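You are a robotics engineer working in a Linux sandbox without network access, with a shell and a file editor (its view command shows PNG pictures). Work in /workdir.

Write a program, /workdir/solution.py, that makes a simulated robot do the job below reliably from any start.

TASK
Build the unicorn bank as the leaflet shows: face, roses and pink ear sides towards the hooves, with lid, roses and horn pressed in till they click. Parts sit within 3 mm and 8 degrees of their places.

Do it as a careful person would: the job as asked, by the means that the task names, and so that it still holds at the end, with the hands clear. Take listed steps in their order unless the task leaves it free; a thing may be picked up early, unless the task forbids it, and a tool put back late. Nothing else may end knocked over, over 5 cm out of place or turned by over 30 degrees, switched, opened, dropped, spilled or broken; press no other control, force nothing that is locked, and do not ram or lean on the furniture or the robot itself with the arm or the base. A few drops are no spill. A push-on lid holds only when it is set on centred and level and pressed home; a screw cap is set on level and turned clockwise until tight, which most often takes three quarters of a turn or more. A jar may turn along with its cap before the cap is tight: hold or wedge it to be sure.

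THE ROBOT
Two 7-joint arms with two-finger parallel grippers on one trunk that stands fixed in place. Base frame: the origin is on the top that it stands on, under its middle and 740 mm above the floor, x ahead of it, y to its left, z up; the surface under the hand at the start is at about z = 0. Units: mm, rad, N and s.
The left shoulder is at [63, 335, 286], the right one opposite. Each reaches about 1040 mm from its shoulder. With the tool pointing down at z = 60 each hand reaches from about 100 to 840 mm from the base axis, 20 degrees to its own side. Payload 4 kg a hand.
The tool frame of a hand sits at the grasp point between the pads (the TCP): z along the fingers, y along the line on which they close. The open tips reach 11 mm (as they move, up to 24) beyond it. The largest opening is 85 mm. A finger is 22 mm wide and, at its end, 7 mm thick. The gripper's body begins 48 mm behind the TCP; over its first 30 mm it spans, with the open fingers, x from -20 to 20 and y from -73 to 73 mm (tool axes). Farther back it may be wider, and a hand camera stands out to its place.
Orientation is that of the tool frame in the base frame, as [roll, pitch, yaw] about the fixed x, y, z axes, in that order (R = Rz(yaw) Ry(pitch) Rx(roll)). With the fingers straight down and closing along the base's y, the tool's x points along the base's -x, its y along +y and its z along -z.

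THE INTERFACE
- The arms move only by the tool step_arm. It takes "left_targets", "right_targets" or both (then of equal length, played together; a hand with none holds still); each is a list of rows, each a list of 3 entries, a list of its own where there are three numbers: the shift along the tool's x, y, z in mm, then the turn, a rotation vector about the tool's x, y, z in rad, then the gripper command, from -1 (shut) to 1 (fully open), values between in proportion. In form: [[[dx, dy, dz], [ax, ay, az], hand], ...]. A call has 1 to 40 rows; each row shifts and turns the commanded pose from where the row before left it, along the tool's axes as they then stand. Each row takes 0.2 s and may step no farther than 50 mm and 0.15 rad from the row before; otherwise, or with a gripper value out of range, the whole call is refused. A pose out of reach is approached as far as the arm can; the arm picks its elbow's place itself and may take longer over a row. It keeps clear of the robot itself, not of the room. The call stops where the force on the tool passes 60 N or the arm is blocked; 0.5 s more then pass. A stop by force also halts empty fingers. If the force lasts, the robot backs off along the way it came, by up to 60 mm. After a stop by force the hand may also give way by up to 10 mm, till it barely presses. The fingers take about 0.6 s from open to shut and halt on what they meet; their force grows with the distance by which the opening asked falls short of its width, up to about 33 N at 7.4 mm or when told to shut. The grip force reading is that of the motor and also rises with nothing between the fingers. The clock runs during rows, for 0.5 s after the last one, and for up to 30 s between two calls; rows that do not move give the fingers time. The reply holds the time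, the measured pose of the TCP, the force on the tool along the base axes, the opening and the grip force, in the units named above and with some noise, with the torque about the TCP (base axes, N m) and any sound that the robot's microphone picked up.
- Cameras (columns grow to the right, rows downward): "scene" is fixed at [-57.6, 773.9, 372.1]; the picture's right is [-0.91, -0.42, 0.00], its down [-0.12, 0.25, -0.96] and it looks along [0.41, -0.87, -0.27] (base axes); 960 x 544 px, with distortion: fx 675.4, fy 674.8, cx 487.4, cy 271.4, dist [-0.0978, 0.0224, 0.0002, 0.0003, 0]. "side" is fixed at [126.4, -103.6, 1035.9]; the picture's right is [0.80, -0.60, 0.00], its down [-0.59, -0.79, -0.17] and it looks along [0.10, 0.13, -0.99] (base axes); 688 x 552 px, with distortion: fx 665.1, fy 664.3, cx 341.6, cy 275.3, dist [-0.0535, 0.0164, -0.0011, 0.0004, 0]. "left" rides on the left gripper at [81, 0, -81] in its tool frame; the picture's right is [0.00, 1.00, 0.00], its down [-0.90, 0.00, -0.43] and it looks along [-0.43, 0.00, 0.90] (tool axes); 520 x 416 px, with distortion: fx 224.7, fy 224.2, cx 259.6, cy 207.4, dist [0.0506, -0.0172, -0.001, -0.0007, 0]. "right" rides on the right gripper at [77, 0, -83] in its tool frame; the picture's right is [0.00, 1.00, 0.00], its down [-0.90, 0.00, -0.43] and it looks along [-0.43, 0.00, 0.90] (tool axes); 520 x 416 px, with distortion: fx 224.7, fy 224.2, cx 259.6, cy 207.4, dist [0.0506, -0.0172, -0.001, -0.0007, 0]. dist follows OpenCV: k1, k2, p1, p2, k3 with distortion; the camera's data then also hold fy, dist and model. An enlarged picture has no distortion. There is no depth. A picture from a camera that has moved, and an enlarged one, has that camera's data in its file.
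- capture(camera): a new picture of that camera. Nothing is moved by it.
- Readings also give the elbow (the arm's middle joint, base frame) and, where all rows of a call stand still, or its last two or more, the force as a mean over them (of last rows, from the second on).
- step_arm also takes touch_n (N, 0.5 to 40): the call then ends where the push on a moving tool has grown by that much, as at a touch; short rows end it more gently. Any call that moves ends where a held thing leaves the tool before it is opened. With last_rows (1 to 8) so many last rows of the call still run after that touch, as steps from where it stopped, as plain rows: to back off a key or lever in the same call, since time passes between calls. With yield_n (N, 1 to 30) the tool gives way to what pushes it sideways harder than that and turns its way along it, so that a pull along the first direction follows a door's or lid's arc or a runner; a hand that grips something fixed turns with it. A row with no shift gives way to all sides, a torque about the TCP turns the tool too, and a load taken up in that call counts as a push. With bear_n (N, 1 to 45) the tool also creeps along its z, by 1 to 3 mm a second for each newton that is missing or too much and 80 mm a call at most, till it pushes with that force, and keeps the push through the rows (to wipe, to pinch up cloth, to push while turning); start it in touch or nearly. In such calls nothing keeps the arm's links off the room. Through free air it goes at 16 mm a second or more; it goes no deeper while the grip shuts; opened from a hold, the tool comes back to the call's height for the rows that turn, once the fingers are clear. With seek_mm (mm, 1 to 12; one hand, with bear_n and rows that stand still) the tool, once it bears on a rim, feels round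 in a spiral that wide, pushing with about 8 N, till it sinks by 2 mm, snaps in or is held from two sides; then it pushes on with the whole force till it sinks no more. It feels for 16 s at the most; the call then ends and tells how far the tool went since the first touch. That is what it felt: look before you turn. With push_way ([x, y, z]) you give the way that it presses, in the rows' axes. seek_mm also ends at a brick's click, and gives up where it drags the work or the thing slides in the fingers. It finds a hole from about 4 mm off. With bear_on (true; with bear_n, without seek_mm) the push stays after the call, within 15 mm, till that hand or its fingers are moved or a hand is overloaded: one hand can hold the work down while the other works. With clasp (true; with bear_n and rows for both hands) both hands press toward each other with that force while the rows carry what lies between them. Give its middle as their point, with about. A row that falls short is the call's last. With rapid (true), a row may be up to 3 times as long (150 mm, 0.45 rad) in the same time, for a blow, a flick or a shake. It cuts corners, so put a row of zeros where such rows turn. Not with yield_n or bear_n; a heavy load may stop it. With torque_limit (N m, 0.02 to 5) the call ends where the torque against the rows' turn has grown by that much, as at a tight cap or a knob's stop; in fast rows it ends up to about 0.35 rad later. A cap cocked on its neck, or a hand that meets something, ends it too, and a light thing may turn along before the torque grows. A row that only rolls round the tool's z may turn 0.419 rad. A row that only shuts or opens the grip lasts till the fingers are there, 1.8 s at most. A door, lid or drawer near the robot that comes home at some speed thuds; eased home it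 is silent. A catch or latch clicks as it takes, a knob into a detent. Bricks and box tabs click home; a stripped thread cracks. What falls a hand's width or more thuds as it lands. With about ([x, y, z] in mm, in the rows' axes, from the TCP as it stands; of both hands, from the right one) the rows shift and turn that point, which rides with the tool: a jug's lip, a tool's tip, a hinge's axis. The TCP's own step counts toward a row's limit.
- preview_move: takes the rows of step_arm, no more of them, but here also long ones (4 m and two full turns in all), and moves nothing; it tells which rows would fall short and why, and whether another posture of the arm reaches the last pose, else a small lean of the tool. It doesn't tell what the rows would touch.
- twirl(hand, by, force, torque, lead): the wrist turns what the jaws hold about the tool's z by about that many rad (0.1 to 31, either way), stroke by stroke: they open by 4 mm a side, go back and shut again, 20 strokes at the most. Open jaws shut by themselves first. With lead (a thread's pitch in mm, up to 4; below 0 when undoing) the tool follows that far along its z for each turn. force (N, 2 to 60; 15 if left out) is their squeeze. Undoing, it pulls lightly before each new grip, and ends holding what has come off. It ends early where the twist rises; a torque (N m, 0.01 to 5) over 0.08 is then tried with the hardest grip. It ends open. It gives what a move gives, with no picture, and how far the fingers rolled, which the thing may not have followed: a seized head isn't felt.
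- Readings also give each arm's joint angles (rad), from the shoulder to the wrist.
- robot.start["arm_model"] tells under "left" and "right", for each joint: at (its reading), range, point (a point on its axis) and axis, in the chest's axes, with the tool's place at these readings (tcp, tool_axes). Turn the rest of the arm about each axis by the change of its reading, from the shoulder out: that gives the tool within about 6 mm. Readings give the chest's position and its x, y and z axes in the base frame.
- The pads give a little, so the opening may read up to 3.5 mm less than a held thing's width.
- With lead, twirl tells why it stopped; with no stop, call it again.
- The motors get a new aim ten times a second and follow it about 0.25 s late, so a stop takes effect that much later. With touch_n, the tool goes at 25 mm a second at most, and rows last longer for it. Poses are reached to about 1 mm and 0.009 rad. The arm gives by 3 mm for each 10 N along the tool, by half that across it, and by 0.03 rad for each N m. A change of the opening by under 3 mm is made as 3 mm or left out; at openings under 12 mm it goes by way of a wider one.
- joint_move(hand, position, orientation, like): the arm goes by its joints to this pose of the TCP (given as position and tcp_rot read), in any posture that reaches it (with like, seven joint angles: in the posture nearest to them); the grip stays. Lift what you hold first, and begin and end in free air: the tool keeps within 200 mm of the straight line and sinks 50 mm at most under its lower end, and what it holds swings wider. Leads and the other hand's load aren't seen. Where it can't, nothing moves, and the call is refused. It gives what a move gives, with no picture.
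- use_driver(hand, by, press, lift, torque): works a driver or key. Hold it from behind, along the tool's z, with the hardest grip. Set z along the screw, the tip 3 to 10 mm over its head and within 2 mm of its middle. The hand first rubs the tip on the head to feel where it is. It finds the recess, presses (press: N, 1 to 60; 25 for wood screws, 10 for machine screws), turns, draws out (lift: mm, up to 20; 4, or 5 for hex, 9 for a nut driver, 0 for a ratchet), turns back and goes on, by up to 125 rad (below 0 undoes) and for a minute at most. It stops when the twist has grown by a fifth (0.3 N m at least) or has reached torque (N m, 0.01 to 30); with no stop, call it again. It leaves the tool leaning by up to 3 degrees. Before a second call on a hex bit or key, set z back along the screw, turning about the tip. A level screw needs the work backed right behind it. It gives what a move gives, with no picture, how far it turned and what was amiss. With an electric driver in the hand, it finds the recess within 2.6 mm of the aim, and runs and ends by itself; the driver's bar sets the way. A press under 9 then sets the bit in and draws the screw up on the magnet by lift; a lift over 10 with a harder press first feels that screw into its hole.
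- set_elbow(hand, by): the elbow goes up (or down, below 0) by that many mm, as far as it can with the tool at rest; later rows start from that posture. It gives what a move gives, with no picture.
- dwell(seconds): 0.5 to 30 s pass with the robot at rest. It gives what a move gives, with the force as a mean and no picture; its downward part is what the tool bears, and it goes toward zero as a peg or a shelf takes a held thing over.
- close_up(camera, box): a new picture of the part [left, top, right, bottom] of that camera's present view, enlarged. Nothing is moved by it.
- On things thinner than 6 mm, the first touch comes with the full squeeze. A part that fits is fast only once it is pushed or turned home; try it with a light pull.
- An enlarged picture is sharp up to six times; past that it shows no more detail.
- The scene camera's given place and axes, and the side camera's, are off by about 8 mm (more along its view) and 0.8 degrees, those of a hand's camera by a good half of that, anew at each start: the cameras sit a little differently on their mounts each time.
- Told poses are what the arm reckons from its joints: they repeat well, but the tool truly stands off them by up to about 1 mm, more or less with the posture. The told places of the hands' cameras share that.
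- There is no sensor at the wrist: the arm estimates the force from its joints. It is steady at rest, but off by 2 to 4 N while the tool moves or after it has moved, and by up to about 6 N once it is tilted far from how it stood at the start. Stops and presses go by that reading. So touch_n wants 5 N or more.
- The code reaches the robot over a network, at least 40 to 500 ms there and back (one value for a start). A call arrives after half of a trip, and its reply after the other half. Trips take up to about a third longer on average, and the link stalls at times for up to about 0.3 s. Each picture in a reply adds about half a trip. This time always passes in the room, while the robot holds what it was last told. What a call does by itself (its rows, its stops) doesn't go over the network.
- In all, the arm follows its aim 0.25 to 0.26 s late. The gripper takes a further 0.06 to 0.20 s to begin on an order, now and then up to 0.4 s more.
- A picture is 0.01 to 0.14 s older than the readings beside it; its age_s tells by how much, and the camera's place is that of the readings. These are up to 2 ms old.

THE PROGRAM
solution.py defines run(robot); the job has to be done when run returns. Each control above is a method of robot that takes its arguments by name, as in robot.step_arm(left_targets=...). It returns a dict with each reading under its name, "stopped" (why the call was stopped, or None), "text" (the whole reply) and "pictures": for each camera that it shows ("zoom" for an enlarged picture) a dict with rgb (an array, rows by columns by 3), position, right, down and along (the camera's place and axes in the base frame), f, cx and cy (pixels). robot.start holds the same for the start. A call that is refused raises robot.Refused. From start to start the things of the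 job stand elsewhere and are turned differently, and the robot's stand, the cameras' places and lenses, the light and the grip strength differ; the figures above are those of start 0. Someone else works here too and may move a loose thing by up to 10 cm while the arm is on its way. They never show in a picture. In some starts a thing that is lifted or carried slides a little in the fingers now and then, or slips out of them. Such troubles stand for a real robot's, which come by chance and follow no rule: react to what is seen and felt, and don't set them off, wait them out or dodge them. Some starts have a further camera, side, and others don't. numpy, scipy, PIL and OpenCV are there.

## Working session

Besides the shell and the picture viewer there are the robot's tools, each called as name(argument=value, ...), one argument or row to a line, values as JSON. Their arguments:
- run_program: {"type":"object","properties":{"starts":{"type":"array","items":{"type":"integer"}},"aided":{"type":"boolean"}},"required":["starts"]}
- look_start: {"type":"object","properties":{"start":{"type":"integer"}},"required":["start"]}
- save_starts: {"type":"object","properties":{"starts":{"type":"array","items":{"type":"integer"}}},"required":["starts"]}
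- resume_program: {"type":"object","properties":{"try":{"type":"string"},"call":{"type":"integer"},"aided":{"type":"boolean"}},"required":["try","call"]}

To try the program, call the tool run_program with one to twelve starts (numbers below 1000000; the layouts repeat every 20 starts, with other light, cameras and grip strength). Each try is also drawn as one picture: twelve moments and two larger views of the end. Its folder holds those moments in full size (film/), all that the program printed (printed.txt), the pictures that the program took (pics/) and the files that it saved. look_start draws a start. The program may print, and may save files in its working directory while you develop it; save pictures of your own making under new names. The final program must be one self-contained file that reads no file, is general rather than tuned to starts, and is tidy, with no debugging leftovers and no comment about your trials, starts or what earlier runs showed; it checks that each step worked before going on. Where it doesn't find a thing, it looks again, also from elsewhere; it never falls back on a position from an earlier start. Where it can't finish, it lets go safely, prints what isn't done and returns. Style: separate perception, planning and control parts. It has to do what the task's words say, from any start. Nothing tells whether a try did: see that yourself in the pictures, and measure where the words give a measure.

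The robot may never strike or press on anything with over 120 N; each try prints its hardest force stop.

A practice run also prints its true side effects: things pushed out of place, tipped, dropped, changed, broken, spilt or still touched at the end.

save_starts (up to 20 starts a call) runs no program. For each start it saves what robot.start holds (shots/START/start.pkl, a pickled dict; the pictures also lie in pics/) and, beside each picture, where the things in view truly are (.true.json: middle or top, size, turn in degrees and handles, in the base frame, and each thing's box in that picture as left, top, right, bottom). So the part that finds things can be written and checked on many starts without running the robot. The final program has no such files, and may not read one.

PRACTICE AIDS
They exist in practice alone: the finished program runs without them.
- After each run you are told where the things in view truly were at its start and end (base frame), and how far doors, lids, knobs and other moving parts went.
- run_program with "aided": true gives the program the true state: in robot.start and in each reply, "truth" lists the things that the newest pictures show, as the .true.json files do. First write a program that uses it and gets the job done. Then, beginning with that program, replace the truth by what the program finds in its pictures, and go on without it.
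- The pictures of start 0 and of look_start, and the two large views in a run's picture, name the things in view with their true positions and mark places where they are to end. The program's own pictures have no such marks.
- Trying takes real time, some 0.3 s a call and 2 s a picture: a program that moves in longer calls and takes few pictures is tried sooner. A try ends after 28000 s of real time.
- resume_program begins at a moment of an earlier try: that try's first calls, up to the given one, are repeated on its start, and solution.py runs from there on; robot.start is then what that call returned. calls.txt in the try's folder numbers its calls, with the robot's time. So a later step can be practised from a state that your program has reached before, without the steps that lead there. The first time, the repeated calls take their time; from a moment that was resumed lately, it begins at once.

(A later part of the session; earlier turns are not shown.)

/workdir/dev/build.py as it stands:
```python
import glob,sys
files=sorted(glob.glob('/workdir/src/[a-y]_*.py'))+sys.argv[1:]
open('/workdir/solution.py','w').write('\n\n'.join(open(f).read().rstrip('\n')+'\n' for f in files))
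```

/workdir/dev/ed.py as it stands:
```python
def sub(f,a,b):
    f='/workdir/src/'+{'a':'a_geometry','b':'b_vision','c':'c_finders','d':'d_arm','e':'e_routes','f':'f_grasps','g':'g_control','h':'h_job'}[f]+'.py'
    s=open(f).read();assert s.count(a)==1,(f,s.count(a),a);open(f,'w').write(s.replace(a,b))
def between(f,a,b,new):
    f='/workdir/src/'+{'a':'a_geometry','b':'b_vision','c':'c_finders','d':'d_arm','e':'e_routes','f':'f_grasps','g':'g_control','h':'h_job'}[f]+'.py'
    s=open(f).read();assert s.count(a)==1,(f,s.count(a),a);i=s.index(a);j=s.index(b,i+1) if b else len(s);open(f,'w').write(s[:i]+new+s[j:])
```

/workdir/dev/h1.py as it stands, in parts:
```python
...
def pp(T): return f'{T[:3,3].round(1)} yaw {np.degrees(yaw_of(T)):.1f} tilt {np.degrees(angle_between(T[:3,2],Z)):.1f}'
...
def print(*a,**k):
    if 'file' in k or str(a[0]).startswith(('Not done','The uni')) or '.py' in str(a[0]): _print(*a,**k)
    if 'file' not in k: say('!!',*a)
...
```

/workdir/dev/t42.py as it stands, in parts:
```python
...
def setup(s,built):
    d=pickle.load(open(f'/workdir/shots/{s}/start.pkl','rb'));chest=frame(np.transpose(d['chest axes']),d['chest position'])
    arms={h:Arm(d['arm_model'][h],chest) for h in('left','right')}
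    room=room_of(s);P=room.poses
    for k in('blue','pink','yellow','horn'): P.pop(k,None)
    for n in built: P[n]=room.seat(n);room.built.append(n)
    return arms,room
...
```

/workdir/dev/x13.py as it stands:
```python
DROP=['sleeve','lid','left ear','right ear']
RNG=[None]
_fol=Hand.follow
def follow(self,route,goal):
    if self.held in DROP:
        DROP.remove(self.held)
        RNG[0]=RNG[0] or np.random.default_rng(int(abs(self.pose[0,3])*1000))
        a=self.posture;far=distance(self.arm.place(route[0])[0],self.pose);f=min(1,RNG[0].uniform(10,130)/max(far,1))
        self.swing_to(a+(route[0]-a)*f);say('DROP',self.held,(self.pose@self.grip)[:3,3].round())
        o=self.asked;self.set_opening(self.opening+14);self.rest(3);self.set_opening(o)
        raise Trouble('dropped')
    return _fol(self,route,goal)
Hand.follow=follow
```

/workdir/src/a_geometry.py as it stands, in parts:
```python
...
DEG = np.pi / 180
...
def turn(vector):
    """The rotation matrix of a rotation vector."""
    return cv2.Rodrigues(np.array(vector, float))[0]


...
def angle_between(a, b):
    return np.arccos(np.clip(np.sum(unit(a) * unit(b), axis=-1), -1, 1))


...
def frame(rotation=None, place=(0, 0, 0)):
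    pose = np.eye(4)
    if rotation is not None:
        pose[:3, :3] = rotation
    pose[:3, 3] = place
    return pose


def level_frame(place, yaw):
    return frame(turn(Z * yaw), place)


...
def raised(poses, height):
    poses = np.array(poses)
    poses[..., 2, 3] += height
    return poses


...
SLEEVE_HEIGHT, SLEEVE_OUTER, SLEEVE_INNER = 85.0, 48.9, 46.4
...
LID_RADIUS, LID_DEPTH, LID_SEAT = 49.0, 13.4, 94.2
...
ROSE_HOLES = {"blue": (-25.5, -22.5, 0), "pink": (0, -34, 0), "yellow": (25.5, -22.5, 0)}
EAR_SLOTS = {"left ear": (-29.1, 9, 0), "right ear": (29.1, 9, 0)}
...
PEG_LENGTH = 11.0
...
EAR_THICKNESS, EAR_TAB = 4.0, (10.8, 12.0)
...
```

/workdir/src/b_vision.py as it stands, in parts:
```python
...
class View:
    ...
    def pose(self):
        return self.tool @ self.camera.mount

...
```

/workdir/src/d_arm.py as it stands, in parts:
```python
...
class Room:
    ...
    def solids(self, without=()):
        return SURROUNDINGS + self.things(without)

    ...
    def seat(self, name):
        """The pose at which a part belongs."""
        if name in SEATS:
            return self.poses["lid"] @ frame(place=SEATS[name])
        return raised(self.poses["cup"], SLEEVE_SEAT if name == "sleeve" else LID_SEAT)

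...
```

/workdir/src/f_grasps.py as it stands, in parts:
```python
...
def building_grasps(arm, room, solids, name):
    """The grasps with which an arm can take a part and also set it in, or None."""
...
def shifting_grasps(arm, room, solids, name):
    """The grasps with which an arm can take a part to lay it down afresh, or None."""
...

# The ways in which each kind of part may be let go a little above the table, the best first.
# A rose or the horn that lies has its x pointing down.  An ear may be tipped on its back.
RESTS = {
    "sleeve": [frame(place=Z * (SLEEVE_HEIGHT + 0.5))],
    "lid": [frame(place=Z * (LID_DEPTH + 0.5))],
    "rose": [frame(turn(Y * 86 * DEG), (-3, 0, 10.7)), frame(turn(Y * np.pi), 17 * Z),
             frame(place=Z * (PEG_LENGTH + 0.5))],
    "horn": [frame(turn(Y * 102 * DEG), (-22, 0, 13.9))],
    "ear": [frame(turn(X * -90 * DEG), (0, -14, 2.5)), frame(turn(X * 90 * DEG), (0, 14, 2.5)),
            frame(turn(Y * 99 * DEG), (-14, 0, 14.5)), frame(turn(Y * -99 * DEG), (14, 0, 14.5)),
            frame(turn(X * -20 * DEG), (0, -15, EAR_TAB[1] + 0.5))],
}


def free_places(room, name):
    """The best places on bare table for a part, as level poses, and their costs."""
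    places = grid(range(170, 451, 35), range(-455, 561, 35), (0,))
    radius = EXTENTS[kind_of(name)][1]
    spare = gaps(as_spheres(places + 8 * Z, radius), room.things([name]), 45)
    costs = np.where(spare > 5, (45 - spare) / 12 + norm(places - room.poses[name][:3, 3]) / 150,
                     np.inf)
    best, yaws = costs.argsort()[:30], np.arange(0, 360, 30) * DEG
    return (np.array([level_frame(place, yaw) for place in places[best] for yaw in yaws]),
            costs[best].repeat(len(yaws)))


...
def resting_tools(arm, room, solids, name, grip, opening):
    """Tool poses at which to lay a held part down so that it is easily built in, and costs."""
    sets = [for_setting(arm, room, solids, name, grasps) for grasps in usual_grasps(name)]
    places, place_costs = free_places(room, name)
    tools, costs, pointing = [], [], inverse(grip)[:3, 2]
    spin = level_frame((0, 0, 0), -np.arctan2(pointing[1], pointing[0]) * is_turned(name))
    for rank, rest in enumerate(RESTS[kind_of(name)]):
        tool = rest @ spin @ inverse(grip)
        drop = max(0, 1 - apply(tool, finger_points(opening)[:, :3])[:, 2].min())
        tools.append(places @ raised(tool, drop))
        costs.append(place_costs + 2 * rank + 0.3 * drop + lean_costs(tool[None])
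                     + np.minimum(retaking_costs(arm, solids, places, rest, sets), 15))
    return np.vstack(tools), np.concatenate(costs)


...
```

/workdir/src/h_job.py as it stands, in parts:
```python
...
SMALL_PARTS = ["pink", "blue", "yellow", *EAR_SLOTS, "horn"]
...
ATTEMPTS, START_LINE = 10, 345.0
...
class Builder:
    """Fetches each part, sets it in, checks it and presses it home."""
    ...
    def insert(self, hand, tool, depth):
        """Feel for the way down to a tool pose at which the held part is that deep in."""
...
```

```bash
cd /workdir; python3 - <<'E'
import sys;sys.path.insert(0,'dev')
from ed import *
between('f','# The ways in which each kind of part may be let go','def free_places','''# The ways in which each kind of part may be let go a little above the table, the best first.
# A rose or the horn that lies has its x pointing down.  An ear that is let go at a lean, on an
# edge or on its tab, falls on its back.
ON_ITS_BACK = frame(turn(X * -90 * DEG), (0, -14, 2.5))
RESTS = {
    "sleeve": [frame(place=Z * (SLEEVE_HEIGHT + 0.5))],
    "lid": [frame(place=Z * (LID_DEPTH + 0.5))],
    "rose": [frame(turn(Y * 86 * DEG), (-3, 0, 10.7)), frame(turn(Y * np.pi), 17 * Z),
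             frame(place=Z * (PEG_LENGTH + 0.5))],
    "horn": [frame(turn(Y * 102 * DEG), (-22, 0, 13.9))],
    "ear": [ON_ITS_BACK, frame(turn(X * 90 * DEG), (0, 14, 2.5)),
            *(frame(turn(Y * roll * DEG), 11 * Z) @ ON_ITS_BACK for roll in (-60, 60)),
            frame(turn(X * -20 * DEG), (0, -15, EAR_TAB[1] + 0.5))],
}


''')
sub('f','''        tools.append(places @ raised(tool, drop))
''','''        tools.append(places @ raised(tool, drop))
        if name in EAR_SLOTS and abs(rest[2, 1]) < 0.9:
            rest = ON_ITS_BACK
''')
E
cd dev; cat > t48.py <<'E'
from t43 import *
RS=[RESTS['ear'][0],RESTS['ear'][1],frame(turn(Y*99*DEG),(-14,0,14.5)),frame(turn(Y*-99*DEG),(14,0,14.5))]
for s in (17,):
    arms,room=setup(s,('sleeve','lid','blue','pink','yellow'));P=room.poses;arm=arms['right'];print(pp(P['rack']),pp(P['cup']))
    for name in EAR_SLOTS:
      if name=='right ear': P['left ear']=room.seat('left ear');room.built.append('left ear')
      for k in (0,1,2,3):
        out=[]
        for yaw in (0,1.5,3,4.5):
            P[name]=level_frame((330,-430,-.5),yaw)@RS[k];t=time.time()
            b=building_grasps(arm,room,room.solids([name]),name)
            if b is None:
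                g=shifting_grasps(arm,room,room.solids([name]),name);out.append('shift '+(rest(arm,room,name,g) if g else 'NONE'))
            else: out.append(f'{b.span.wide} {b.costs.min():.1f} {np.degrees(angle_between(b.poses[b.costs.argmin()][:3,2],-Z)):.0f}')
        print(s,name,k,out)
E
python3 t48.py
```

```text
[ 314. -100.    0.] yaw -97.0 tilt 0.0 [339.    85.28   0.  ] yaw -88.0 tilt 0.0
17 left ear 0 ['32 4.6 30', 'shift rest 0 [ 380. -434.    2.] z-axis [0. 1. 0.] cost 7.6 1.5s', 'shift rest 0 [ 333. -427.    2.] z-axis [0.9 0.5 0. ] cost 7.5 1.4s', '32 4.9 30']
17 left ear 1 ['shift rest 1 [ 333. -427.    2.] z-axis [0.9 0.5 0. ] cost 14.7 1.2s', '32 9.8 40', '32 9.7 40', 'shift rest 1 [ 373. -432.    2.] z-axis [0.5 0.9 0. ] cost 14.8 1.0s']
17 left ear 2 ['shift rest 4 [ 295. -420.   12.] z-axis [ 0.3 -0.   0.9] cost 15.5 1.1s', 'shift rest 4 [ 295. -420.   12.] z-axis [ 0.3 -0.   0.9] cost 15.6 0.9s', 'shift rest 3 [ 332. -310.   14.] z-axis [ 0.9 -0.5  0. ] cost 16.1 0.9s', 'shift rest 3 [ 332. -310.   12.] z-axis [ 0.9 -0.5  0. ] cost 15.0 0.9s']
17 left ear 3 ['shift rest 2 [ 378. -399.   14.] z-axis [-0.  1.  0.] cost 13.3 1.1s', 'shift rest 2 [ 343. -434.   12.] z-axis [-0.  1.  0.] cost 12.4 0.9s', '18 7.5 45', '18 7.1 45']
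17 right ear 0 ['32 4.7 30', 'shift rest 0 [ 380. -434.    2.] z-axis [0. 1. 0.] cost 7.7 0.9s', 'shift rest 0 [ 333. -427.    2.] z-axis [0.9 0.5 0. ] cost 7.6 0.9s', '32 5.0 30']
17 right ear 1 ['shift rest 1 [ 333. -427.    2.] z-axis [0.9 0.5 0. ] cost 14.7 0.9s', '32 9.8 40', '32 9.7 40', 'shift rest 1 [ 373. -432.    2.] z-axis [0.5 0.9 0. ] cost 14.8 0.9s']
17 right ear 2 ['shift rest 4 [ 295. -420.   12.] z-axis [ 0.3 -0.   0.9] cost 15.6 0.9s', 'shift rest 4 [ 295. -420.   12.] z-axis [ 0.3 -0.   0.9] cost 15.7 0.9s', 'shift rest 3 [ 332. -310.   14.] z-axis [ 0.9 -0.5  0. ] cost 16.1 0.8s', 'shift rest 3 [ 332. -310.   12.] z-axis [ 0.9 -0.5  0. ] cost 15.0 0.8s']
17 right ear 3 ['shift rest 2 [ 378. -399.   14.] z-axis [-0.  1.  0.] cost 13.4 0.8s', 'shift rest 2 [ 343. -434.   12.] z-axis [-0.  1.  0.] cost 12.4 0.8s', '18 6.7 60', '18 6.9 60']
```

```bash
cd /workdir; sed -i "s/^DROP=.*/DROP=['left ear','right ear']/" dev/x13.py; cat > dev/x14.py <<'E'
SKIP=[*ROSE_HOLES,'horn'];ATTEMPTS=7
for n in SKIP: SMALL_PARTS.remove(n)
_build=Builder.build
def build(self):
    self.done|=set(SKIP);_build(self)
Builder.build=build
E
python3 dev/build.py dev/h1.py dev/x13.py dev/x14.py
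```

```text
(no output)
```

run_program(
  starts=[41,42,43,44],
  aided=true,
)

```text
start 41: the program ran to its end; ended at 1344 s after 710 calls; force stops 0; side effects: none; picture: runs/035_start41/film.png
truly, at the start (base frame, mm): bank cup middle [320.0, -22.0, 45.0], turned -87.0 degrees; face sleeve middle [432.0, 310.0, 47.0], turned 62.0 degrees; foam ear middle [365.0, -200.0, 35.0], turned -90.0 degrees; foam ear middle [365.0, -255.0, 35.0], turned -90.0 degrees; maned bank lid middle [216.0, 209.0, 27.0], turned 157.0 degrees; peg rose middle [181.0, -289.0, 10.0], turned -20.0 degrees; peg rose middle [247.0, -298.0, 19.0], turned 14.0 degrees; peg rose middle [270.0, -136.0, 10.0], turned 5.0 degrees; peg horn middle [217.0, -248.0, 14.0], turned 178.0 degrees; leaflet middle [580.0, -84.0, 133.0], turned -100.0 degrees; bank first parts board middle [326.0, 194.0, 5.0], turned -86.0 degrees; bank second parts board middle [325.0, -255.0, 11.0], turned -90.0 degrees
truly, at the end (base frame, mm): bank cup middle [318.0, -23.0, 45.0], turned -85.0 degrees; face sleeve middle [326.0, -23.0, 47.0], turned -84.0 degrees; foam ear middle [376.0, -151.0, 26.0], turned -88.0 degrees; foam ear middle [353.0, 7.0, 95.0], turned -85.0 degrees; maned bank lid middle [326.0, -23.0, 99.0], turned -86.0 degrees; peg rose middle [181.0, -289.0, 10.0], turned -20.0 degrees; peg rose middle [247.0, -298.0, 19.0], turned 14.0 degrees; peg rose middle [270.0, -136.0, 10.0], turned 5.0 degrees; peg horn middle [216.0, -249.0, 14.0], turned -150.0 degrees; bank second parts board middle [325.0, -255.0, 11.0], turned -90.0 degrees
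Not done: left ear, right ear.

start 42: the program ran to its end; ended at 1122 s after 539 calls; force stops 0; side effects: none; picture: runs/035_start42/film.png
truly, at the start (base frame, mm): bank cup middle [275.0, 100.0, 45.0], turned -90.0 degrees; face sleeve middle [339.0, 427.0, 50.0], turned -177.0 degrees; foam ear middle [315.0, -50.0, 35.0], turned -90.0 degrees; foam ear middle [315.0, -105.0, 35.0], turned -90.0 degrees; maned bank lid middle [176.0, 253.0, 26.0], turned 105.0 degrees; peg rose middle [364.0, -194.0, 19.0], turned -74.0 degrees; peg rose middle [139.0, -20.0, 10.0], turned -142.0 degrees; peg rose middle [356.0, -242.0, 10.0], turned 10.0 degrees; peg horn middle [342.0, 10.0, 12.0], turned 50.0 degrees; leaflet middle [506.0, 79.0, 133.0], turned -88.0 degrees; bank second parts board middle [275.0, -105.0, 11.0], turned -90.0 degrees; bank first parts board middle [285.0, 328.0, 5.0], turned -88.0 degrees
truly, at the end (base frame, mm): bank cup middle [274.0, 99.0, 45.0], turned -90.0 degrees; face sleeve middle [282.0, 99.0, 47.0], turned -89.0 degrees; foam ear middle [315.0, 16.0, 26.0], turned -99.0 degrees; foam ear middle [291.0, 70.0, 108.0], turned -90.0 degrees; maned bank lid middle [282.0, 99.0, 99.0], turned -90.0 degrees; peg rose middle [364.0, -194.0, 19.0], turned -74.0 degrees; peg rose middle [139.0, -20.0, 10.0], turned -142.0 degrees; peg rose middle [356.0, -242.0, 10.0], turned 10.0 degrees; peg horn middle [342.0, 10.0, 12.0], turned 59.0 degrees
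Not done: left ear.

start 43: the program ran to its end; ended at 1044 s after 525 calls; force stops 0; side effects: none; picture: runs/035_start43/film.png
truly, at the start (base frame, mm): bank cup middle [334.0, 164.0, 45.0], turned -103.0 degrees; face sleeve middle [409.0, 302.0, 49.0], turned 168.0 degrees; foam ear middle [367.0, 5.0, 35.0], turned -92.0 degrees; foam ear middle [365.0, -50.0, 35.0], turned -92.0 degrees; maned bank lid middle [413.0, 462.0, 28.0], turned 43.0 degrees; peg rose middle [229.0, -69.0, 19.0], turned 6.0 degrees; peg rose middle [449.0, 200.0, 10.0], turned 58.0 degrees; peg rose middle [260.0, -130.0, 19.0], turned 68.0 degrees; peg horn middle [421.0, -53.0, 17.0], turned -87.0 degrees; bank second parts board middle [325.0, -48.0, 11.0], turned -92.0 degrees; bank first parts board middle [330.0, 390.0, 5.0], turned -95.0 degrees; leaflet middle [618.0, 178.0, 133.0], turned -89.0 degrees
truly, at the end (base frame, mm): bank cup middle [334.0, 165.0, 45.0], turned -103.0 degrees; face sleeve middle [343.0, 163.0, 47.0], turned -103.0 degrees; foam ear middle [358.0, 189.0, 108.0], turned -103.0 degrees; foam ear middle [380.0, -246.0, 2.0], turned 180.0 degrees; maned bank lid middle [342.0, 163.0, 99.0], turned -103.0 degrees; peg rose middle [229.0, -69.0, 19.0], turned 6.0 degrees; peg rose middle [449.0, 200.0, 10.0], turned 58.0 degrees; peg rose middle [260.0, -130.0, 19.0], turned 68.0 degrees; peg horn middle [419.0, -53.0, 17.0], turned -123.0 degrees; bank first parts board middle [330.0, 390.0, 5.0], turned -95.0 degrees
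Not done: right ear.

start 44: the program ran to its end; ended at 917 s after 363 calls; force stops 0; side effects: none; picture: runs/035_start44/film.png
truly, at the start (base frame, mm): bank cup middle [290.0, 7.0, 45.0], turned -81.0 degrees; face sleeve middle [377.0, 382.0, 47.0], turned 118.0 degrees; foam ear middle [332.0, -163.0, 35.0], turned -93.0 degrees; foam ear middle [329.0, -218.0, 35.0], turned -93.0 degrees; maned bank lid middle [259.0, 157.0, 28.0], turned 71.0 degrees; peg rose middle [451.0, -172.0, 10.0], turned 94.0 degrees; peg rose middle [402.0, 138.0, 14.0], turned -1.0 degrees; peg rose middle [408.0, -135.0, 10.0], turned 169.0 degrees; peg horn middle [255.0, -329.0, 12.0], turned -45.0 degrees; leaflet middle [599.0, -34.0, 133.0], turned -96.0 degrees; bank second parts board middle [289.0, -216.0, 11.0], turned -93.0 degrees; bank first parts board middle [328.0, 240.0, 5.0], turned -67.0 degrees
truly, at the end (base frame, mm): bank cup middle [291.0, 6.0, 45.0], turned -82.0 degrees; face sleeve middle [299.0, 8.0, 47.0], turned -82.0 degrees; foam ear middle [312.0, -89.0, 2.0], turned -99.0 degrees; foam ear middle [312.0, -20.0, 108.0], turned -81.0 degrees; maned bank lid middle [299.0, 8.0, 99.0], turned -81.0 degrees; peg rose middle [451.0, -172.0, 10.0], turned 94.0 degrees; peg rose middle [402.0, 138.0, 14.0], turned -1.0 degrees; peg rose middle [408.0, -135.0, 10.0], turned 169.0 degrees; peg horn middle [255.0, -329.0, 12.0], turned -45.0 degrees
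Not done: left ear.
```

```bash
cd /workdir; cat dev/tr.sh; for s in 44 42; do echo == $s; n=$(grep -m1 DROP runs/035_start$s/trace.txt | awk '{print $1}'); awk -v a=$n '$1+0>=a' runs/035_start$s/trace.txt | grep -v "read \|  # \|leave\|fit lid\|fit cup" | sed -e 's/  */ /g' -e 's/\[ /[/g' -e 's/ \]/]/g' | cut -c1-150; done
```

```text
#!/bin/bash
# tr.sh run from to
awk -v a=$2 -v b=$3 '$1+0>=a && $1+0<=b' runs/$1/trace.txt | grep -v "head pan" | sed -e 's/  */ /g' -e 's/\[ /[/g' -e 's/ \]/]/g' -e "s/stopped in row//; s/# step_arm/#/; s/; th'\]/]/" | cut -c1-${4:-150}
== 44
 156 DROP left ear [341. -94. 101.]
 159 !! left ear: dropped
 159 advance left left ear [476s]
 161 !! left ear: the left ear has not been seen
 161 survey ['left ear'] [484s]
 172 advance right left ear [513s]
 176 fit yellow [408. -137.8 10.1] yaw 2.6 tilt 85.5 [0.2 0.98 0.08] 0.86 [-0.5 0.3 -0.3]
 178 fit left ear [347.2 -116.9 10.9] yaw 171.0 tilt 89.9 0.55 [-21.5 27.1 -9.]
 180 fit left ear [344.2 -117.4 17.4] yaw 170.6 tilt 94.5 0.26 [-18.6 27.5 -14.3]
 180 !! left ear: the left ear is not where it was seen
 180 survey ['left ear'] [544s]
 185 fit left ear [325.8 -89.6 -0.1] yaw -101.3 tilt 87.4 0.91 [-0.2 -1.3 1.5]
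 192 advance right left ear [576s]
 196 fit left ear [326.5 -90.8 5.1] yaw -98.1 tilt 87.9 0.84 [-1. -0.4 -3.6]
 198 fit left ear [325.7 -90.5 1.4] yaw -100.7 tilt 89.7 0.77 [-0.1 -0.6 0.6]
 198 building_grasps None 0.1s
 198 shifting_grasps None 0.0s
 198 !! left ear: the right hand has no grasp for it
 198 advance left left ear [599s]
 204 fit left ear [326. -90.6 3.1] yaw -96.7 tilt 86.0 0.81 [-0.4 -0.6 -2.1]
 206 fit left ear [326.1 -90.7 2.4] yaw -98.0 tilt 90.3 0.7 [-0.5 -0.4 -0.4]
 206 building_grasps None 0.1s
 206 shifting_grasps None 0.0s
 206 !! left ear: the left hand has no grasp for it
 206 advance right left ear [630s]
 212 fit left ear [326.7 -90.9 4.] yaw -99.6 tilt 86.0 0.85 [-1.2 -0.3 -2.9]
 214 fit left ear [325.9 -90.7 1.2] yaw -100.6 tilt 89.2 0.64 [-0.4 -0.5 0.6]
 214 building_grasps None 0.2s
 214 shifting_grasps None 0.0s
 214 !! left ear: the right hand has no grasp for it
 214 advance left left ear [672s]
 220 fit left ear [325.3 -91. 2.1] yaw -100.7 tilt 80.8 0.9 [0.1 -0.1 -2.3]
 222 fit left ear [325.4 -91.2 1.5] yaw -97.9 tilt 89.2 0.68 [0.1 -0.1 0.3]
 222 building_grasps None 0.1s
 222 shifting_grasps None 0.0s
 222 !! left ear: the left hand has no grasp for it
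 222 advance right right ear [703s]
 226 fit right ear [328.3 -217.8 21.8] yaw -93.3 tilt 0.2 0.87 [0.7 -0.2 -0.5]
 228 fit right ear [329.4 -218.1 19.4] yaw -93.4 tilt 0.5 0.76 [-0.5 0.2 1.8]
 228 building_grasps (31, 2.7, 18) 0.1s
 228 pick right right ear [736s]
 230 grasp [2.34 0. 10.28] point [0.26 0. -0.97] cam [-0.97 -0. -0.26] tilt 15
 231 confirm [0. 0. 0.]
 238 set_in right right ear [755s]
 239 DROP right ear [335. -202. 81.]
 242 !! right ear: dropped
 242 advance left right ear [763s]
 244 !! right ear: the right ear has not been seen
 244 survey ['right ear'] [771s]
 256 advance right right ear [805s]
 259 fit right ear [338.5 -192.3 18.5] yaw -93.3 tilt 58.5 0.62 [-2.3 -0.4 5.4]
 261 fit right ear [335.8 -192.8 23.4] yaw -94.8 tilt 58.9 0.67 [0.2 0.1 0.5]
 261 building_grasps (10, 4.0, 18) 0.1s
 261 pick right right ear [827s]
 263 grasp [-1.51 -0. 16.38] point [-0.5 -0. -0.87] cam [0.87 -0. -0.5] tilt 29
 264 confirm [0. 0. 0.]
 271 set_in right right ear [852s]
 279 sounded -0.6
 279 insert slant 30 true-est part [-1.3 4.9 51.1] bank [0.1 0.3 -0.3]
 285 peck True depth 10.0 off [-0.2 -0.1 0.2] open 3.2
 289 check right ['right ear'] [902s]
 292 seated right ear (array([0.07, -0.43, -0.41]), array([-0.3, 0. , 0.]))
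 292 check left ['right ear'] [916s]
 297 seated right ear (array([0.06, -0.39, -0.29]), array([0.11, -0.01, -0.04]))
 297 advance right left ear [928s]
 302 fit left ear [326.1 -90.4 4.] yaw -103.2 tilt 86.9 0.85 [-0.5 -0.7 -2.7]
 305 fit left ear [325.2 -90.4 0.4] yaw -100.4 tilt 89.5 0.63 [0.4 -0.8 1.5]
 305 building_grasps None 0.1s
 305 shifting_grasps None 0.0s
 305 !! left ear: the right hand has no grasp for it
 305 advance left left ear [948s]
 310 fit left ear [326. -90.7 5.] yaw -104.1 tilt 90.5 0.82 [-0.4 -0.5 -2.9]
 314 fit left ear [325.5 -90.8 1.7] yaw -99.9 tilt 89.6 0.81 [0.1 -0.4 0.2]
 314 building_grasps None 0.1s
 314 shifting_grasps None 0.0s
 314 !! left ear: the left hand has no grasp for it
 314 advance right left ear [971s]
 319 fit left ear [326. -90.5 3.] yaw -99.3 tilt 83.8 0.84 [-0.5 -0.6 -2.5]
 322 fit left ear [325.3 -90.4 0.2] yaw -100.3 tilt 88.9 0.64 [0.3 -0.7 1.6]
 322 building_grasps None 0.2s
 322 shifting_grasps None 0.0s
 322 !! left ear: the right hand has no grasp for it
 322 advance left left ear [1000s]
 327 fit left ear [325.9 -90.9 3.] yaw -97.7 tilt 86.5 0.82 [-0.3 -0.4 -1.9]
 331 fit left ear [325.4 -90.7 1.7] yaw -100.1 tilt 89.5 0.81 [0.2 -0.4 0.2]
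 331 building_grasps None 0.1s
 331 shifting_grasps None 0.0s
 331 !! left ear: the left hand has no grasp for it
 331 advance right left ear [1025s]
 336 fit left ear [326.1 -90.7 4.1] yaw -95.8 tilt 87.5 0.88 [-0.5 -0.5 -2.7]
 339 fit left ear [325.3 -90.5 1.2] yaw -100.2 tilt 88.6 0.62 [0.3 -0.7 0.4]
 339 building_grasps None 0.1s
 339 shifting_grasps None 0.0s
 339 !! left ear: the right hand has no grasp for it
 339 advance left left ear [1053s]
 344 fit left ear [325.9 -91.1 3.1] yaw -97.2 tilt 86.7 0.83 [-0.3 -0.2 -1.9]
 348 fit left ear [325.4 -90.9 2.6] yaw -99.9 tilt 90.1 0.78 [0.1 -0.3 -0.5]
 348 building_grasps None 0.1s
 348 shifting_grasps None 0.0s
 348 !! left ear: the left hand has no grasp for it
 348 advance right left ear [1080s]
 353 fit left ear [326.1 -90.6 3.6] yaw -99.8 tilt 85.1 0.84 [-0.5 -0.5 -2.7]
 356 fit left ear [325.2 -90.5 1.] yaw -100.5 tilt 89.3 0.69 [0.3 -0.7 0.9]
 356 building_grasps None 0.1s
 356 shifting_grasps None 0.0s
 356 !! left ear: the right hand has no grasp for it
 356 check left ['right ear'] [1109s]
 361 seated right ear (array([0.06, -0.4 , -0.19]), array([0.06, -0.03, -0.02]))
 363 !! Not done: left ear.
 363 end [1129s]
== 42
 193 DROP left ear [315. 16. 171.]
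 196 !! left ear: dropped
 196 advance left left ear [581s]
 198 !! left ear: the left ear has not been seen
 198 survey ['left ear'] [586s]
 210 advance right left ear [614s]
 214 fit left ear [328.5 -44.4 7.8] yaw 51.4 tilt 90.3 0.42 [-13.3 46.6 18.3]
 214 !! left ear: the left ear is not where it was seen
 214 survey ['left ear'] [630s]
 220 fit left ear [255.2 49. 12.3] yaw 55.3 tilt 103.5 0.68 [46.5 -31.8 16.9]
 228 advance left left ear [669s]
 231 fit horn [329.6 31.6 9.5] yaw 21.0 tilt 85.4 [0.51 -0.86 0.08] 0.79 [0.1 -0.9 0.5]
 234 fit left ear [0. 0. 0.] yaw 0.0 tilt 0.0 0.0 [315. 16. 12.2]
 234 !! left ear: the left ear is not where it was seen
 234 survey ['left ear'] [695s]
 242 fit left ear [287.3 42. 13.4] yaw -75.5 tilt 97.9 0.62 [41. -28.7 14.5]
 250 advance left left ear [747s]
 253 fit horn [330. 31.4 10.1] yaw -5.4 tilt 85.6 [0.51 -0.86 0.08] 0.85 [-0.3 -0.6 0.1]
 255 fit left ear [0. 0. 0.] yaw 0.0 tilt 0.0 0.0 [315. 16. 12.2]
 255 !! left ear: the left ear is not where it was seen
 255 survey ['left ear'] [766s]
 262 fit left ear [286.9 40. 12.3] yaw -76.5 tilt 108.8 0.64 [40.1 -29. 18.1]
 270 advance left left ear [815s]
 273 fit horn [329.7 31.2 9.9] yaw -15.6 tilt 85.3 [0.51 -0.86 0.08] 0.79 [0. -0.4 0.1]
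 275 fit left ear [0. 0. 0.] yaw 0.0 tilt 0.0 0.0 [315. 16. 12.2]
 275 !! left ear: the left ear is not where it was seen
 275 survey ['left ear'] [831s]
 282 fit left ear [412. -59.3 18.] yaw -103.8 tilt 65.6 0.72 [-94.2 -57.9 11.3]
 290 advance right left ear [873s]
 294 fit left ear [418.8 -67.7 18.6] yaw 83.7 tilt 87.7 0.63 [-104.3 -23.6 15.9]
 296 fit left ear [420.2 -67.9 27.8] yaw 83.3 tilt 89.5 0.49 [-105.7 -23.3 7.]
 296 building_grasps None 0.1s
 296 shifting_grasps None 0.0s
 296 !! left ear: the right hand has no grasp for it
 296 advance right right ear [901s]
 299 fit right ear [314.1 -104.5 22.3] yaw -90.5 tilt 0.6 0.86 [1. -0.5 -1.1]
 301 fit right ear [314.8 -104.7 21.3] yaw -89.8 tilt 0.5 0.82 [0.1 -0.2 -0.]
 301 building_grasps (20, 2.4, 18) 0.0s
 301 pick right right ear [924s]
 303 grasp [-0. -0. 9.97] point [-0. -0. -1.] cam [1. -0. -0.] tilt 1
 304 confirm [0. 0. 0.]
 311 set_in right right ear [943s]
 312 !! right ear: the right arm stopped on its way: stopped (right hand): the held thing left the tool; the commanded pose is now the measured one
 312 advance left right ear [944s]
 314 !! right ear: the right ear has not been seen
 314 survey ['right ear'] [949s]
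 326 advance right right ear [987s]
 329 fit right ear [325.8 -107.3 18.2] yaw -96.2 tilt 98.3 0.49 [1.6 -0.2 -0.2]
 329 !! right ear: the right ear is not where it was seen
 329 survey ['right ear'] [1002s]
 334 fit right ear [326. -108.9 24.8] yaw -90.1 tilt 100.8 0.82 [1.5 1.8 -6.3]
 342 advance right right ear [1034s]
 346 fit right ear [327.8 -107.4 18.1] yaw -92.7 tilt 102.2 0.91 [-0.3 0.2 0.8]
 348 fit right ear [327.9 -107.4 19.] yaw -90.3 tilt 101.7 0.71 [-0.4 0.2 -0.2]
 348 building_grasps None 0.1s
 348 shifting_grasps (6, 3.2, 32) 0.0s
 348 pick right right ear [1060s]
 350 grasp [0. 0.87 13.] point [0. 1. -0.] cam [-0. -0. -1.] tilt 12
 351 confirm [0. 0. 0.]
 358 lay_down right [1083s]
 368 fit right ear [442.2 -233.5 3.] yaw -148.8 tilt 82.0 0.88 [-0. 0.3 -2.9]
 370 fit right ear [442.1 -233.3 1.3] yaw -150.1 tilt 89.5 0.7 [-0.1 0.2 0.6]
 370 building_grasps (12, 4.6, 32) 0.1s
 370 pick right right ear [1123s]
 373 grasp [-0. -8.59 6.61] point [-0. 0.5 -0.87] cam [-0. -0.87 -0.5] tilt 59
 374 confirm [0. 0. 0.]
 381 set_in right right ear [1150s]
 382 held right ear [1.24 0.01 -1.15] [-0.1 -3.5 0.4] op 21.6 sh 0.89 0.79
 389 held right ear [0.09 -0.05 0.03] [0.2 -1.1 0.1] op 21.6 sh 0.90 0.87
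 393 sounded 0.6
 393 insert slant 25 true-est part [-5.4 0.7 49.] bank [0.1 0.2 -0.2]
 399 peck True depth 10.0 off [-0. -0. 1.6] open 21.6
 403 check right ['right ear'] [1204s]
 406 seated right ear (array([-0. , -0.06, 0.38]), array([0.13, 0.05, -0.05]))
 406 check left ['right ear'] [1209s]
 412 seated right ear (array([-0. , -0.15, 0.4]), array([0.01, -0.06, -0.05]))
 412 advance right left ear [1227s]
 417 fit left ear [0. 0. 0.] yaw 0.0 tilt 0.0 0.0 [291. 70. 94.2]
 417 !! left ear: the left ear is not where it was seen
 417 survey ['left ear'] [1241s]
 423 fit left ear [287.8 39.4 12.7] yaw -73.6 tilt 106.9 0.7 [39.6 -28. 17.2]
 431 advance left left ear [1273s]
 434 fit horn [329. 31. 9.5] yaw 9.9 tilt 85.1 [0.51 -0.85 0.09] 0.83 [0.5 -0.3 0.4]
 437 fit left ear [0. 0. 0.] yaw 0.0 tilt 0.0 0.0 [291. 70. 94.2]
 437 !! left ear: the left ear is not where it was seen
 437 survey ['left ear'] [1287s]
 444 fit left ear [286.8 43.4 12.6] yaw -74.8 tilt 94.0 0.62 [41.8 -29.4 14.4]
 452 advance left left ear [1319s]
 455 fit horn [329.3 31.4 9.9] yaw -6.5 tilt 85.5 [0.52 -0.85 0.08] 0.86 [0.2 -0.7 0.2]
 458 fit left ear [0. 0. 0.] yaw 0.0 tilt 0.0 0.0 [291. 70. 94.2]
 458 !! left ear: the left ear is not where it was seen
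 458 survey ['left ear'] [1337s]
 464 fit left ear [288.1 43.9 10.] yaw -73.8 tilt 96.9 0.66 [40.3 -30.4 17.6]
 472 advance left left ear [1368s]
 475 fit horn [329.2 31.3 10.1] yaw 5.1 tilt 85.1 [0.52 -0.85 0.09] 0.81 [0.2 -0.7 -0.2]
 478 fit left ear [253.8 3.5 12.] yaw 120.7 tilt 90.0 0.0 [68.2 0.7 14.]
 478 !! left ear: the left ear is not where it was seen
 478 survey ['left ear'] [1382s]
 485 fit left ear [287.1 38.7 13.] yaw -73.0 tilt 104.8 0.62 [40.4 -27. 16.5]
 492 advance left left ear [1412s]
 494 fit horn [329.4 30.5 11.9] yaw 3.4 tilt 84.7 [0.52 -0.85 0.09] 0.77 [0.1 0.2 -2.1]
 497 fit left ear [0. 0. 0.] yaw 0.0 tilt 0.0 0.0 [291. 70. 94.2]
 497 !! left ear: the left ear is not where it was seen
 497 survey ['left ear'] [1424s]
 503 fit left ear [285.1 43.2 12.6] yaw -76.7 tilt 94.9 0.69 [43.3 -30.1 14.6]
 510 advance left left ear [1455s]
 512 fit horn [329.3 31. 9.8] yaw -2.6 tilt 85.9 [0.52 -0.85 0.07] 0.76 [0.2 -0.4 0.5]
 515 fit left ear [0. 0. 0.] yaw 0.0 tilt 0.0 0.0 [291. 70. 94.2]
 515 !! left ear: the left ear is not where it was seen
 515 survey ['left ear'] [1466s]
 521 fit left ear [311. -92.8 11.9] yaw 97.8 tilt 91.7 0.63 [3.8 122.6 14.5]
 528 advance right left ear [1493s]
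 532 fit left ear [0. 0. 0.] yaw 0.0 tilt 0.0 0.0 [291. 70. 94.2]
 532 !! left ear: the left ear is not where it was seen
 532 check left ['right ear'] [1505s]
 537 seated right ear (array([0. , -0.18, 0.46]), array([-0.21, -0.01, 0.01]))
 539 !! Not done: left ear.
 539 end [1519s]
```

```bash
cd /workdir; cat > dev/er.sh <<'E'
#!/bin/bash
# er.sh run from to : trace without the routine lines
awk -v a=${2:-0} -v b=${3:-9999} '$1+0>=a && $1+0<=b' runs/$1/trace.txt | grep -v "read \|  # \|leave\|fit lid\|fit cup\|advance\|not where\|confirm\|has not been" | sed -e 's/  */ /g' -e 's/\[ /[/g' -e 's/ \]/]/g' -e 's/ \[[0-9]*s\]//; s/; the commanded pose.*//; s/array(//g' | cut -c1-${4:-120}
E
chmod +x dev/er.sh; for s in 41 43; do echo == $s; n=$(grep -m1 DROP runs/035_start$s/trace.txt | awk '{print $1}'); dev/er.sh 035_start$s $n | head -75; done
```

```text
== 41
 137 DROP left ear [375. -143. 97.]
 140 !! left ear: dropped
 142 survey ['left ear']
 156 fit left ear [371.2 -184. 8.6] yaw -44.0 tilt 102.3 0.43 [3.4 47.3 20.3]
 156 survey ['left ear']
 176 fit left ear [529.9 674.2 8.6] yaw 138.1 tilt 81.9 0.63 [-140.5 -821.6 15.5]
 183 fit left ear [0. 0. 0.] yaw 0.0 tilt 0.0 0.0 [376. -150. 12.2]
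 183 survey ['left ear']
 199 fit left ear [426.5 -213.7 8.5] yaw 67.1 tilt 88.6 0.6 [-50.4 50. 17.2]
 206 fit left ear [435.7 -195.2 14.8] yaw -65.3 tilt 91.0 0.47 [-59.6 31.5 11.5]
 206 survey ['left ear']
 222 fit left ear [426.2 -209.4 6.4] yaw 65.9 tilt 92.3 0.63 [-50.5 45.6 20.1]
 229 fit left ear [0. 0. 0.] yaw 0.0 tilt 0.0 0.0 [376. -150. 12.2]
 229 survey ['left ear']
 241 fit left ear [374.2 -140.2 10.3] yaw 97.8 tilt 72.7 0.66 [-1.6 2.9 11.6]
 249 fit left ear [336.9 -174. 13.7] yaw 97.0 tilt 91.2 0.37 [30.6 13.2 12.6]
 251 fit right ear [364.3 -254.8 22.4] yaw -89.5 tilt 1.1 0.9 [1. -0.2 -1.1]
 253 fit right ear [365.4 -254.7 19.9] yaw -90.1 tilt 0.4 0.79 [-0.3 -0.2 1.4]
 253 building_grasps (30, 2.7, 18) 0.1s
 253 pick right right ear
 255 grasp [2.34 0. 10.28] point [0.26 0. -0.97] cam [-0.97 -0. -0.26] tilt 15
 263 set_in right right ear
 264 !! right ear: the right arm stopped on its way: stopped (right hand): the held thing left the tool
 266 survey ['right ear']
 282 fit pink [400.2 -227.4 7.4] yaw -0.3 tilt 46.4 [0.72 -0.01 0.69] 0.3 [-132. 91.4 0.9]
 284 fit right ear [362.4 -268.2 17.2] yaw 81.6 tilt 85.9 0.31 [41.1 24.5 -7.2]
 284 survey ['right ear']
 295 fit right ear [509.8 664.8 10.] yaw 63.8 tilt 98.1 1.0 [-147.2 -817.3 17.9]
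 301 fit right ear [0. 0. 0.] yaw 0.0 tilt 0.0 0.0 [376. -150. 12.2]
 301 survey ['right ear']
 317 fit right ear [370.1 -219.8 15.3] yaw 74.7 tilt 88.1 0.71 [32.9 -23.9 -4.8]
 324 fit pink [410.5 -232.8 7.8] yaw 4.7 tilt 45.0 [-0.67 0.22 0.71] 0.29 [-138.8 96.3 0.5]
 326 fit right ear [0. 0. 0.] yaw 0.0 tilt 0.0 0.0 [376. -150. 12.2]
 326 survey ['right ear']
 337 fit right ear [391.5 -228.3 10.9] yaw -89.9 tilt 91.2 0.85 [-2.3 -1.8 0.4]
 344 fit right ear [458.9 -216.5 17.6] yaw 91.7 tilt 92.0 0.84 [-53.6 0. -6.2]
 346 fit right ear [459.7 -216.4 14.] yaw 89.9 tilt 83.3 0.52 [-54. -0.2 -4.6]
 346 building_grasps None 0.1s
 346 shifting_grasps None 0.0s
 346 !! right ear: the right hand has no grasp for it
 352 fit right ear [395.1 -231.7 21.8] yaw -46.0 tilt 86.9 0.4 [-5.7 -0.3 -11.5]
 352 check left []
 361 fit left ear [337.5 -173. 14.] yaw 95.5 tilt 89.8 0.37 [29.7 12.4 12.]
 361 survey ['left ear']
 366 fit left ear [387. -228.7 16.4] yaw -87.8 tilt 92.5 0.9 [2.3 -1.6 -4.8]
 378 fit left ear [389.6 -229.7 11.4] yaw -88.1 tilt 80.8 0.82 [-0.2 -0.4 -2.7]
 381 fit left ear [389.3 -229.7 10.4] yaw -88.2 tilt 89.2 0.63 [-0. -0.5 0.4]
 381 building_grasps None 0.1s
 381 shifting_grasps (12, 3.8, 32) 0.0s
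 381 pick right left ear
 384 grasp [-0. -1.97 1.41] point [-0. 0.97 -0.26] cam [0. -0.26 -0.97] tilt 14
 392 lay_down right
 402 fit left ear [415.9 -469. 3.7] yaw 5.1 tilt 80.8 0.78 [0.2 -0.5 -4.]
 404 fit left ear [415.8 -469.3 1.4] yaw 6.8 tilt 88.8 0.58 [0.3 -0.4 0.3]
 404 building_grasps (12, 5.4, 32) 0.1s
 404 pick right left ear
 406 grasp [-0. -7.51 9.03] point [0. 0.64 -0.77] cam [0. -0.77 -0.64] tilt 49
 414 set_in right left ear
 415 held left ear [0.1 -0.77 0.03] [1.9 -3. 1.7] op 21.6 sh 0.93 0.8
 415 refused joint_move was refused: it found no way there; nothing moved
 416 !! left ear: the right arm stopped on its way: stopped (right hand): the held thing left the tool
 418 survey ['left ear']
 423 fit left ear [442.3 -362.5 15.1] yaw 58.5 tilt 78.9 0.74 [4.7 -1.6 -9.8]
 435 fit left ear [448.1 -364.5 8.1] yaw 57.5 tilt 81.3 0.66 [-0.9 0.6 -2.2]
 437 fit left ear [447.2 -364.2 4.] yaw 60.0 tilt 78.3 0.56 [-0.1 0.4 1.2]
 437 building_grasps (12, 5.6, 32) 0.1s
 437 pick right left ear
 440 grasp [-0. -6.17 11.66] point [-0. 0.77 -0.64] cam [0. -0.64 -0.77] tilt 30
 448 set_in right left ear
 449 held left ear [-0.74 0.27 -0.46] [0.3 -11.1 1.1] op 21.1 sh 0.91 0.68
 455 held left ear [0.33 0.2 0.21] [-1.6 5.7 -1.2] op 21.1 sh 0.93 0.82
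 460 held left ear [0.02 -0.04 0.03] [2.3 0.2 2.4] op 21.1 sh 0.93 0.83
 464 sounded -0.4
 464 insert slant 45 true-est part [-4.2 1.3 51.1] bank [0.7 0.1 0.5]
 469 peck False depth 10.0 off [0.3 0.4 10.2] open 21.1
== 43
 139 DROP left ear [377. 77. 113.]
 142 !! left ear: dropped
 142 survey ['left ear']
 159 fit horn [416.7 -30.1 20.9] yaw -19.3 tilt 101.7 [0.09 -0.98 -0.2] 0.83 [0.2 0.8 1.]
 161 fit left ear [385.9 72.7 8.1] yaw -95.6 tilt 92.4 0.96 [5.5 2.4 -5.5]
 163 fit left ear [391.3 75. 1.9] yaw -94.4 tilt 90.5 0.87 [-0. 0.3 0.2]
 163 building_grasps None 0.1s
 163 shifting_grasps None 0.0s
 163 !! left ear: the left hand has no grasp for it
 168 fit left ear [391.7 75.1 1.8] yaw -94.9 tilt 81.8 0.9 [-0.2 0.4 -1.8]
 171 fit left ear [391.5 75.2 1.3] yaw -95.6 tilt 87.9 0.69 [-0.1 0.3 0.2]
 171 building_grasps None 0.1s
 171 shifting_grasps (13, 4.5, 32) 0.0s
 171 pick right left ear
 173 grasp [0. -4.61 6.54] point [0. 0.87 -0.5] cam [0. -0.5 -0.87] tilt 28
 181 lay_down right
 191 fit left ear [157.4 146.4 2.3] yaw -121.1 tilt 81.6 0.9 [-0.1 0.5 -2.3]
 193 fit left ear [157.1 146.6 2.2] yaw -119.7 tilt 90.0 0.84 [0.1 0.4 -0.2]
 193 building_grasps (8, 3.7, 32) 0.1s
 193 pick right left ear
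 196 grasp [-0. -8.59 6.61] point [-0. 0.5 -0.87] cam [-0. -0.87 -0.5] tilt 60
 206 set_in right left ear
 207 held left ear [-0.27 -0.2 -0.19] [-0.2 -3. -0.] op 21.6 sh 0.89 0.8
 213 held left ear [0.14 -0.03 0.06] [0.3 -1.3 0.4] op 21.6 sh 0.90 0.84
 217 sounded 0.5
 217 insert slant 26 true-est part [-5.9 4.2 50.] bank [0.7 -0.1 0.4]
 223 peck True depth 10.0 off [0.2 0.5 0.5] open 21.6
 227 check right ['left ear']
 230 seated left ear ([0.01, 0.04, 0.64]), [-0.05, -0.1 , 0.02]))
 232 fit horn [417.2 -29.8 22.6] yaw -8.5 tilt 102.1 [0.09 -0.97 -0.21] 0.83 [-0.3 0.4 -0.5]
 234 fit right ear [362.9 -49.6 22.5] yaw -91.7 tilt 0.9 0.84 [2.3 -0.4 -1.3]
 236 fit right ear [365.2 -49.6 20.1] yaw -92.1 tilt 0.1 0.78 [-0.2 -0.4 1.2]
 236 building_grasps (22, 2.2, 18) 0.1s
 236 pick right right ear
 238 grasp [-0. 0. 9.97] point [0. 0. -1.] cam [-1. -0. 0.] tilt 0
 246 set_in right right ear
 247 DROP right ear [372. 15. 100.]
 250 !! right ear: dropped
 252 survey ['right ear']
 269 fit horn [417.3 -29.8 22.] yaw -8.9 tilt 102.6 [0.09 -0.97 -0.22] 0.81 [-0.4 0.3 0.2]
 271 fit right ear [0. 0. 0.] yaw 0.0 tilt 0.0 0.0 [342. 19. 2.2]
 271 survey ['right ear']
 275 fit right ear [356.9 20.4 14.3] yaw -100.6 tilt 101.8 0.91 [-1.5 -3.1 4.5]
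 285 fit horn [417. -29.9 20.9] yaw -11.6 tilt 101.6 [0.09 -0.98 -0.2] 0.82 [-0.1 0.6 0.9]
 287 fit right ear [354.9 16.6 19.5] yaw -98.5 tilt 88.5 0.88 [0.7 0.6 -3.9]
 289 fit right ear [355.2 16.6 18.3] yaw -98.6 tilt 90.2 0.57 [0.4 0.6 -2.2]
 289 building_grasps (1, 10.3, 32) 0.3s
 289 pick left right ear
 293 grasp [0. 7.51 17.03] point [0. -0.64 -0.77] cam [0. 0.77 -0.64] tilt 50
 300 !! right ear: the fingers shut to 18.7 mm
 304 fit horn [417.1 -30.5 18.1] yaw -2.5 tilt 102.7 [0.09 -0.97 -0.22] 0.69 [-0.4 1.1 4.3]
 306 fit right ear [355.3 17. 17.8] yaw -98.4 tilt 78.7 0.86 [0.1 0.4 -4.5]
 309 fit right ear [355.2 16.9 18.4] yaw -97.8 tilt 77.7 0.5 [0.2 0.5 -5.3]
 309 building_grasps (1, 9.9, 32) 0.1s
 309 pick left right ear
 311 grasp [0. 7.51 17.03] point [-0. -0.64 -0.77] cam [-0. 0.77 -0.64] tilt 38
 318 !! right ear: the fingers shut to 18.7 mm
 322 fit horn [417.2 -30.9 19.7] yaw -7.7 tilt 104.0 [0.09 -0.97 -0.24] 0.71 [-0.4 1.4 3.1]
 324 fit right ear [359. 17.4 31.1] yaw -111.1 tilt 100.5 0.65 [-3.6 0.1 -12.6]
 326 fit right ear [359.1 17.4 32.5] yaw -111.9 tilt 101.5 0.38 [-3.7 0.1 -13.7]
 326 survey ['right ear']
 332 fit right ear [356.5 20.4 14.1] yaw -100.8 tilt 102.0 0.91 [-1.2 -3.1 4.8]
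 342 fit horn [417.3 -29.9 21.4] yaw 12.9 tilt 101.7 [0.09 -0.98 -0.2] 0.83 [-0.4 0.6 0.5]
 344 fit right ear [354.5 16.8 19.2] yaw -99.5 tilt 88.0 0.82 [1.1 0.7 -3.6]
 346 fit right ear [354.9 16.9 17.9] yaw -97.2 tilt 89.6 0.52 [0.8 0.7 -2.]
 346 building_grasps (1, 9.6, 32) 0.1s
 346 pick left right ear
 349 grasp [0. 7.51 17.03] point [0. -0.64 -0.77] cam [0. 0.77 -0.64] tilt 50
 356 !! right ear: the fingers shut to 18.7 mm
 358 check left ['left ear']
 361 seated left ear ([-0.01, -0.03, 0.37]), [-0.29, 0.07, 0.05]))
 363 fit horn [417.2 -30. 18.8] yaw 6.8 tilt 101.8 [0.09 -0.97 -0.2] 0.67 [-0.4 0.6 3.1]
 365 fit right ear [355. 17.2 17.2] yaw -99.0 tilt 77.8 0.82 [0.4 0.4 -4.1]
 368 fit right ear [354.9 17.1 17.8] yaw -98.5 tilt 76.8 0.48 [0.4 0.5 -4.9]
 368 building_grasps (1, 9.1, 32) 0.1s
```

```bash
cd /workdir; cat dev/pv.py | head -20; python3 dev/pv.py 6 260 035_start42:214,220,242,282,294,329 035_start41:156,176,199,241,295,344 035_start43:287,289,306,309,324 035_start44:178
```

```text
"""pv.py cols width run:call,call ..."""
from lib import *
cols,w=int(sys.argv[1]),int(sys.argv[2]);ims=[]
for a in sys.argv[3:]:
    r,ks=a.split(':');run='/workdir/runs/'+r
    LOG=pickle.load(open(run+'/log.pkl','rb'));F=dict(zip([l[0] for l in LOG],sorted(glob.glob(run+'/pics/*_zoom.png'),key=lambda f:int(os.path.basename(f).split('_')[0]))[-len(LOG):]))
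    for k in ks.split(','):
        im=cv2.imread(F[int(k)]);cv2.putText(im,f'{r[-8:]}:{k}',(4,24),0,.8,(0,255,0),2);ims.append(im)
mont(ims,cols=cols,size=(w,int(w*.8)))
```

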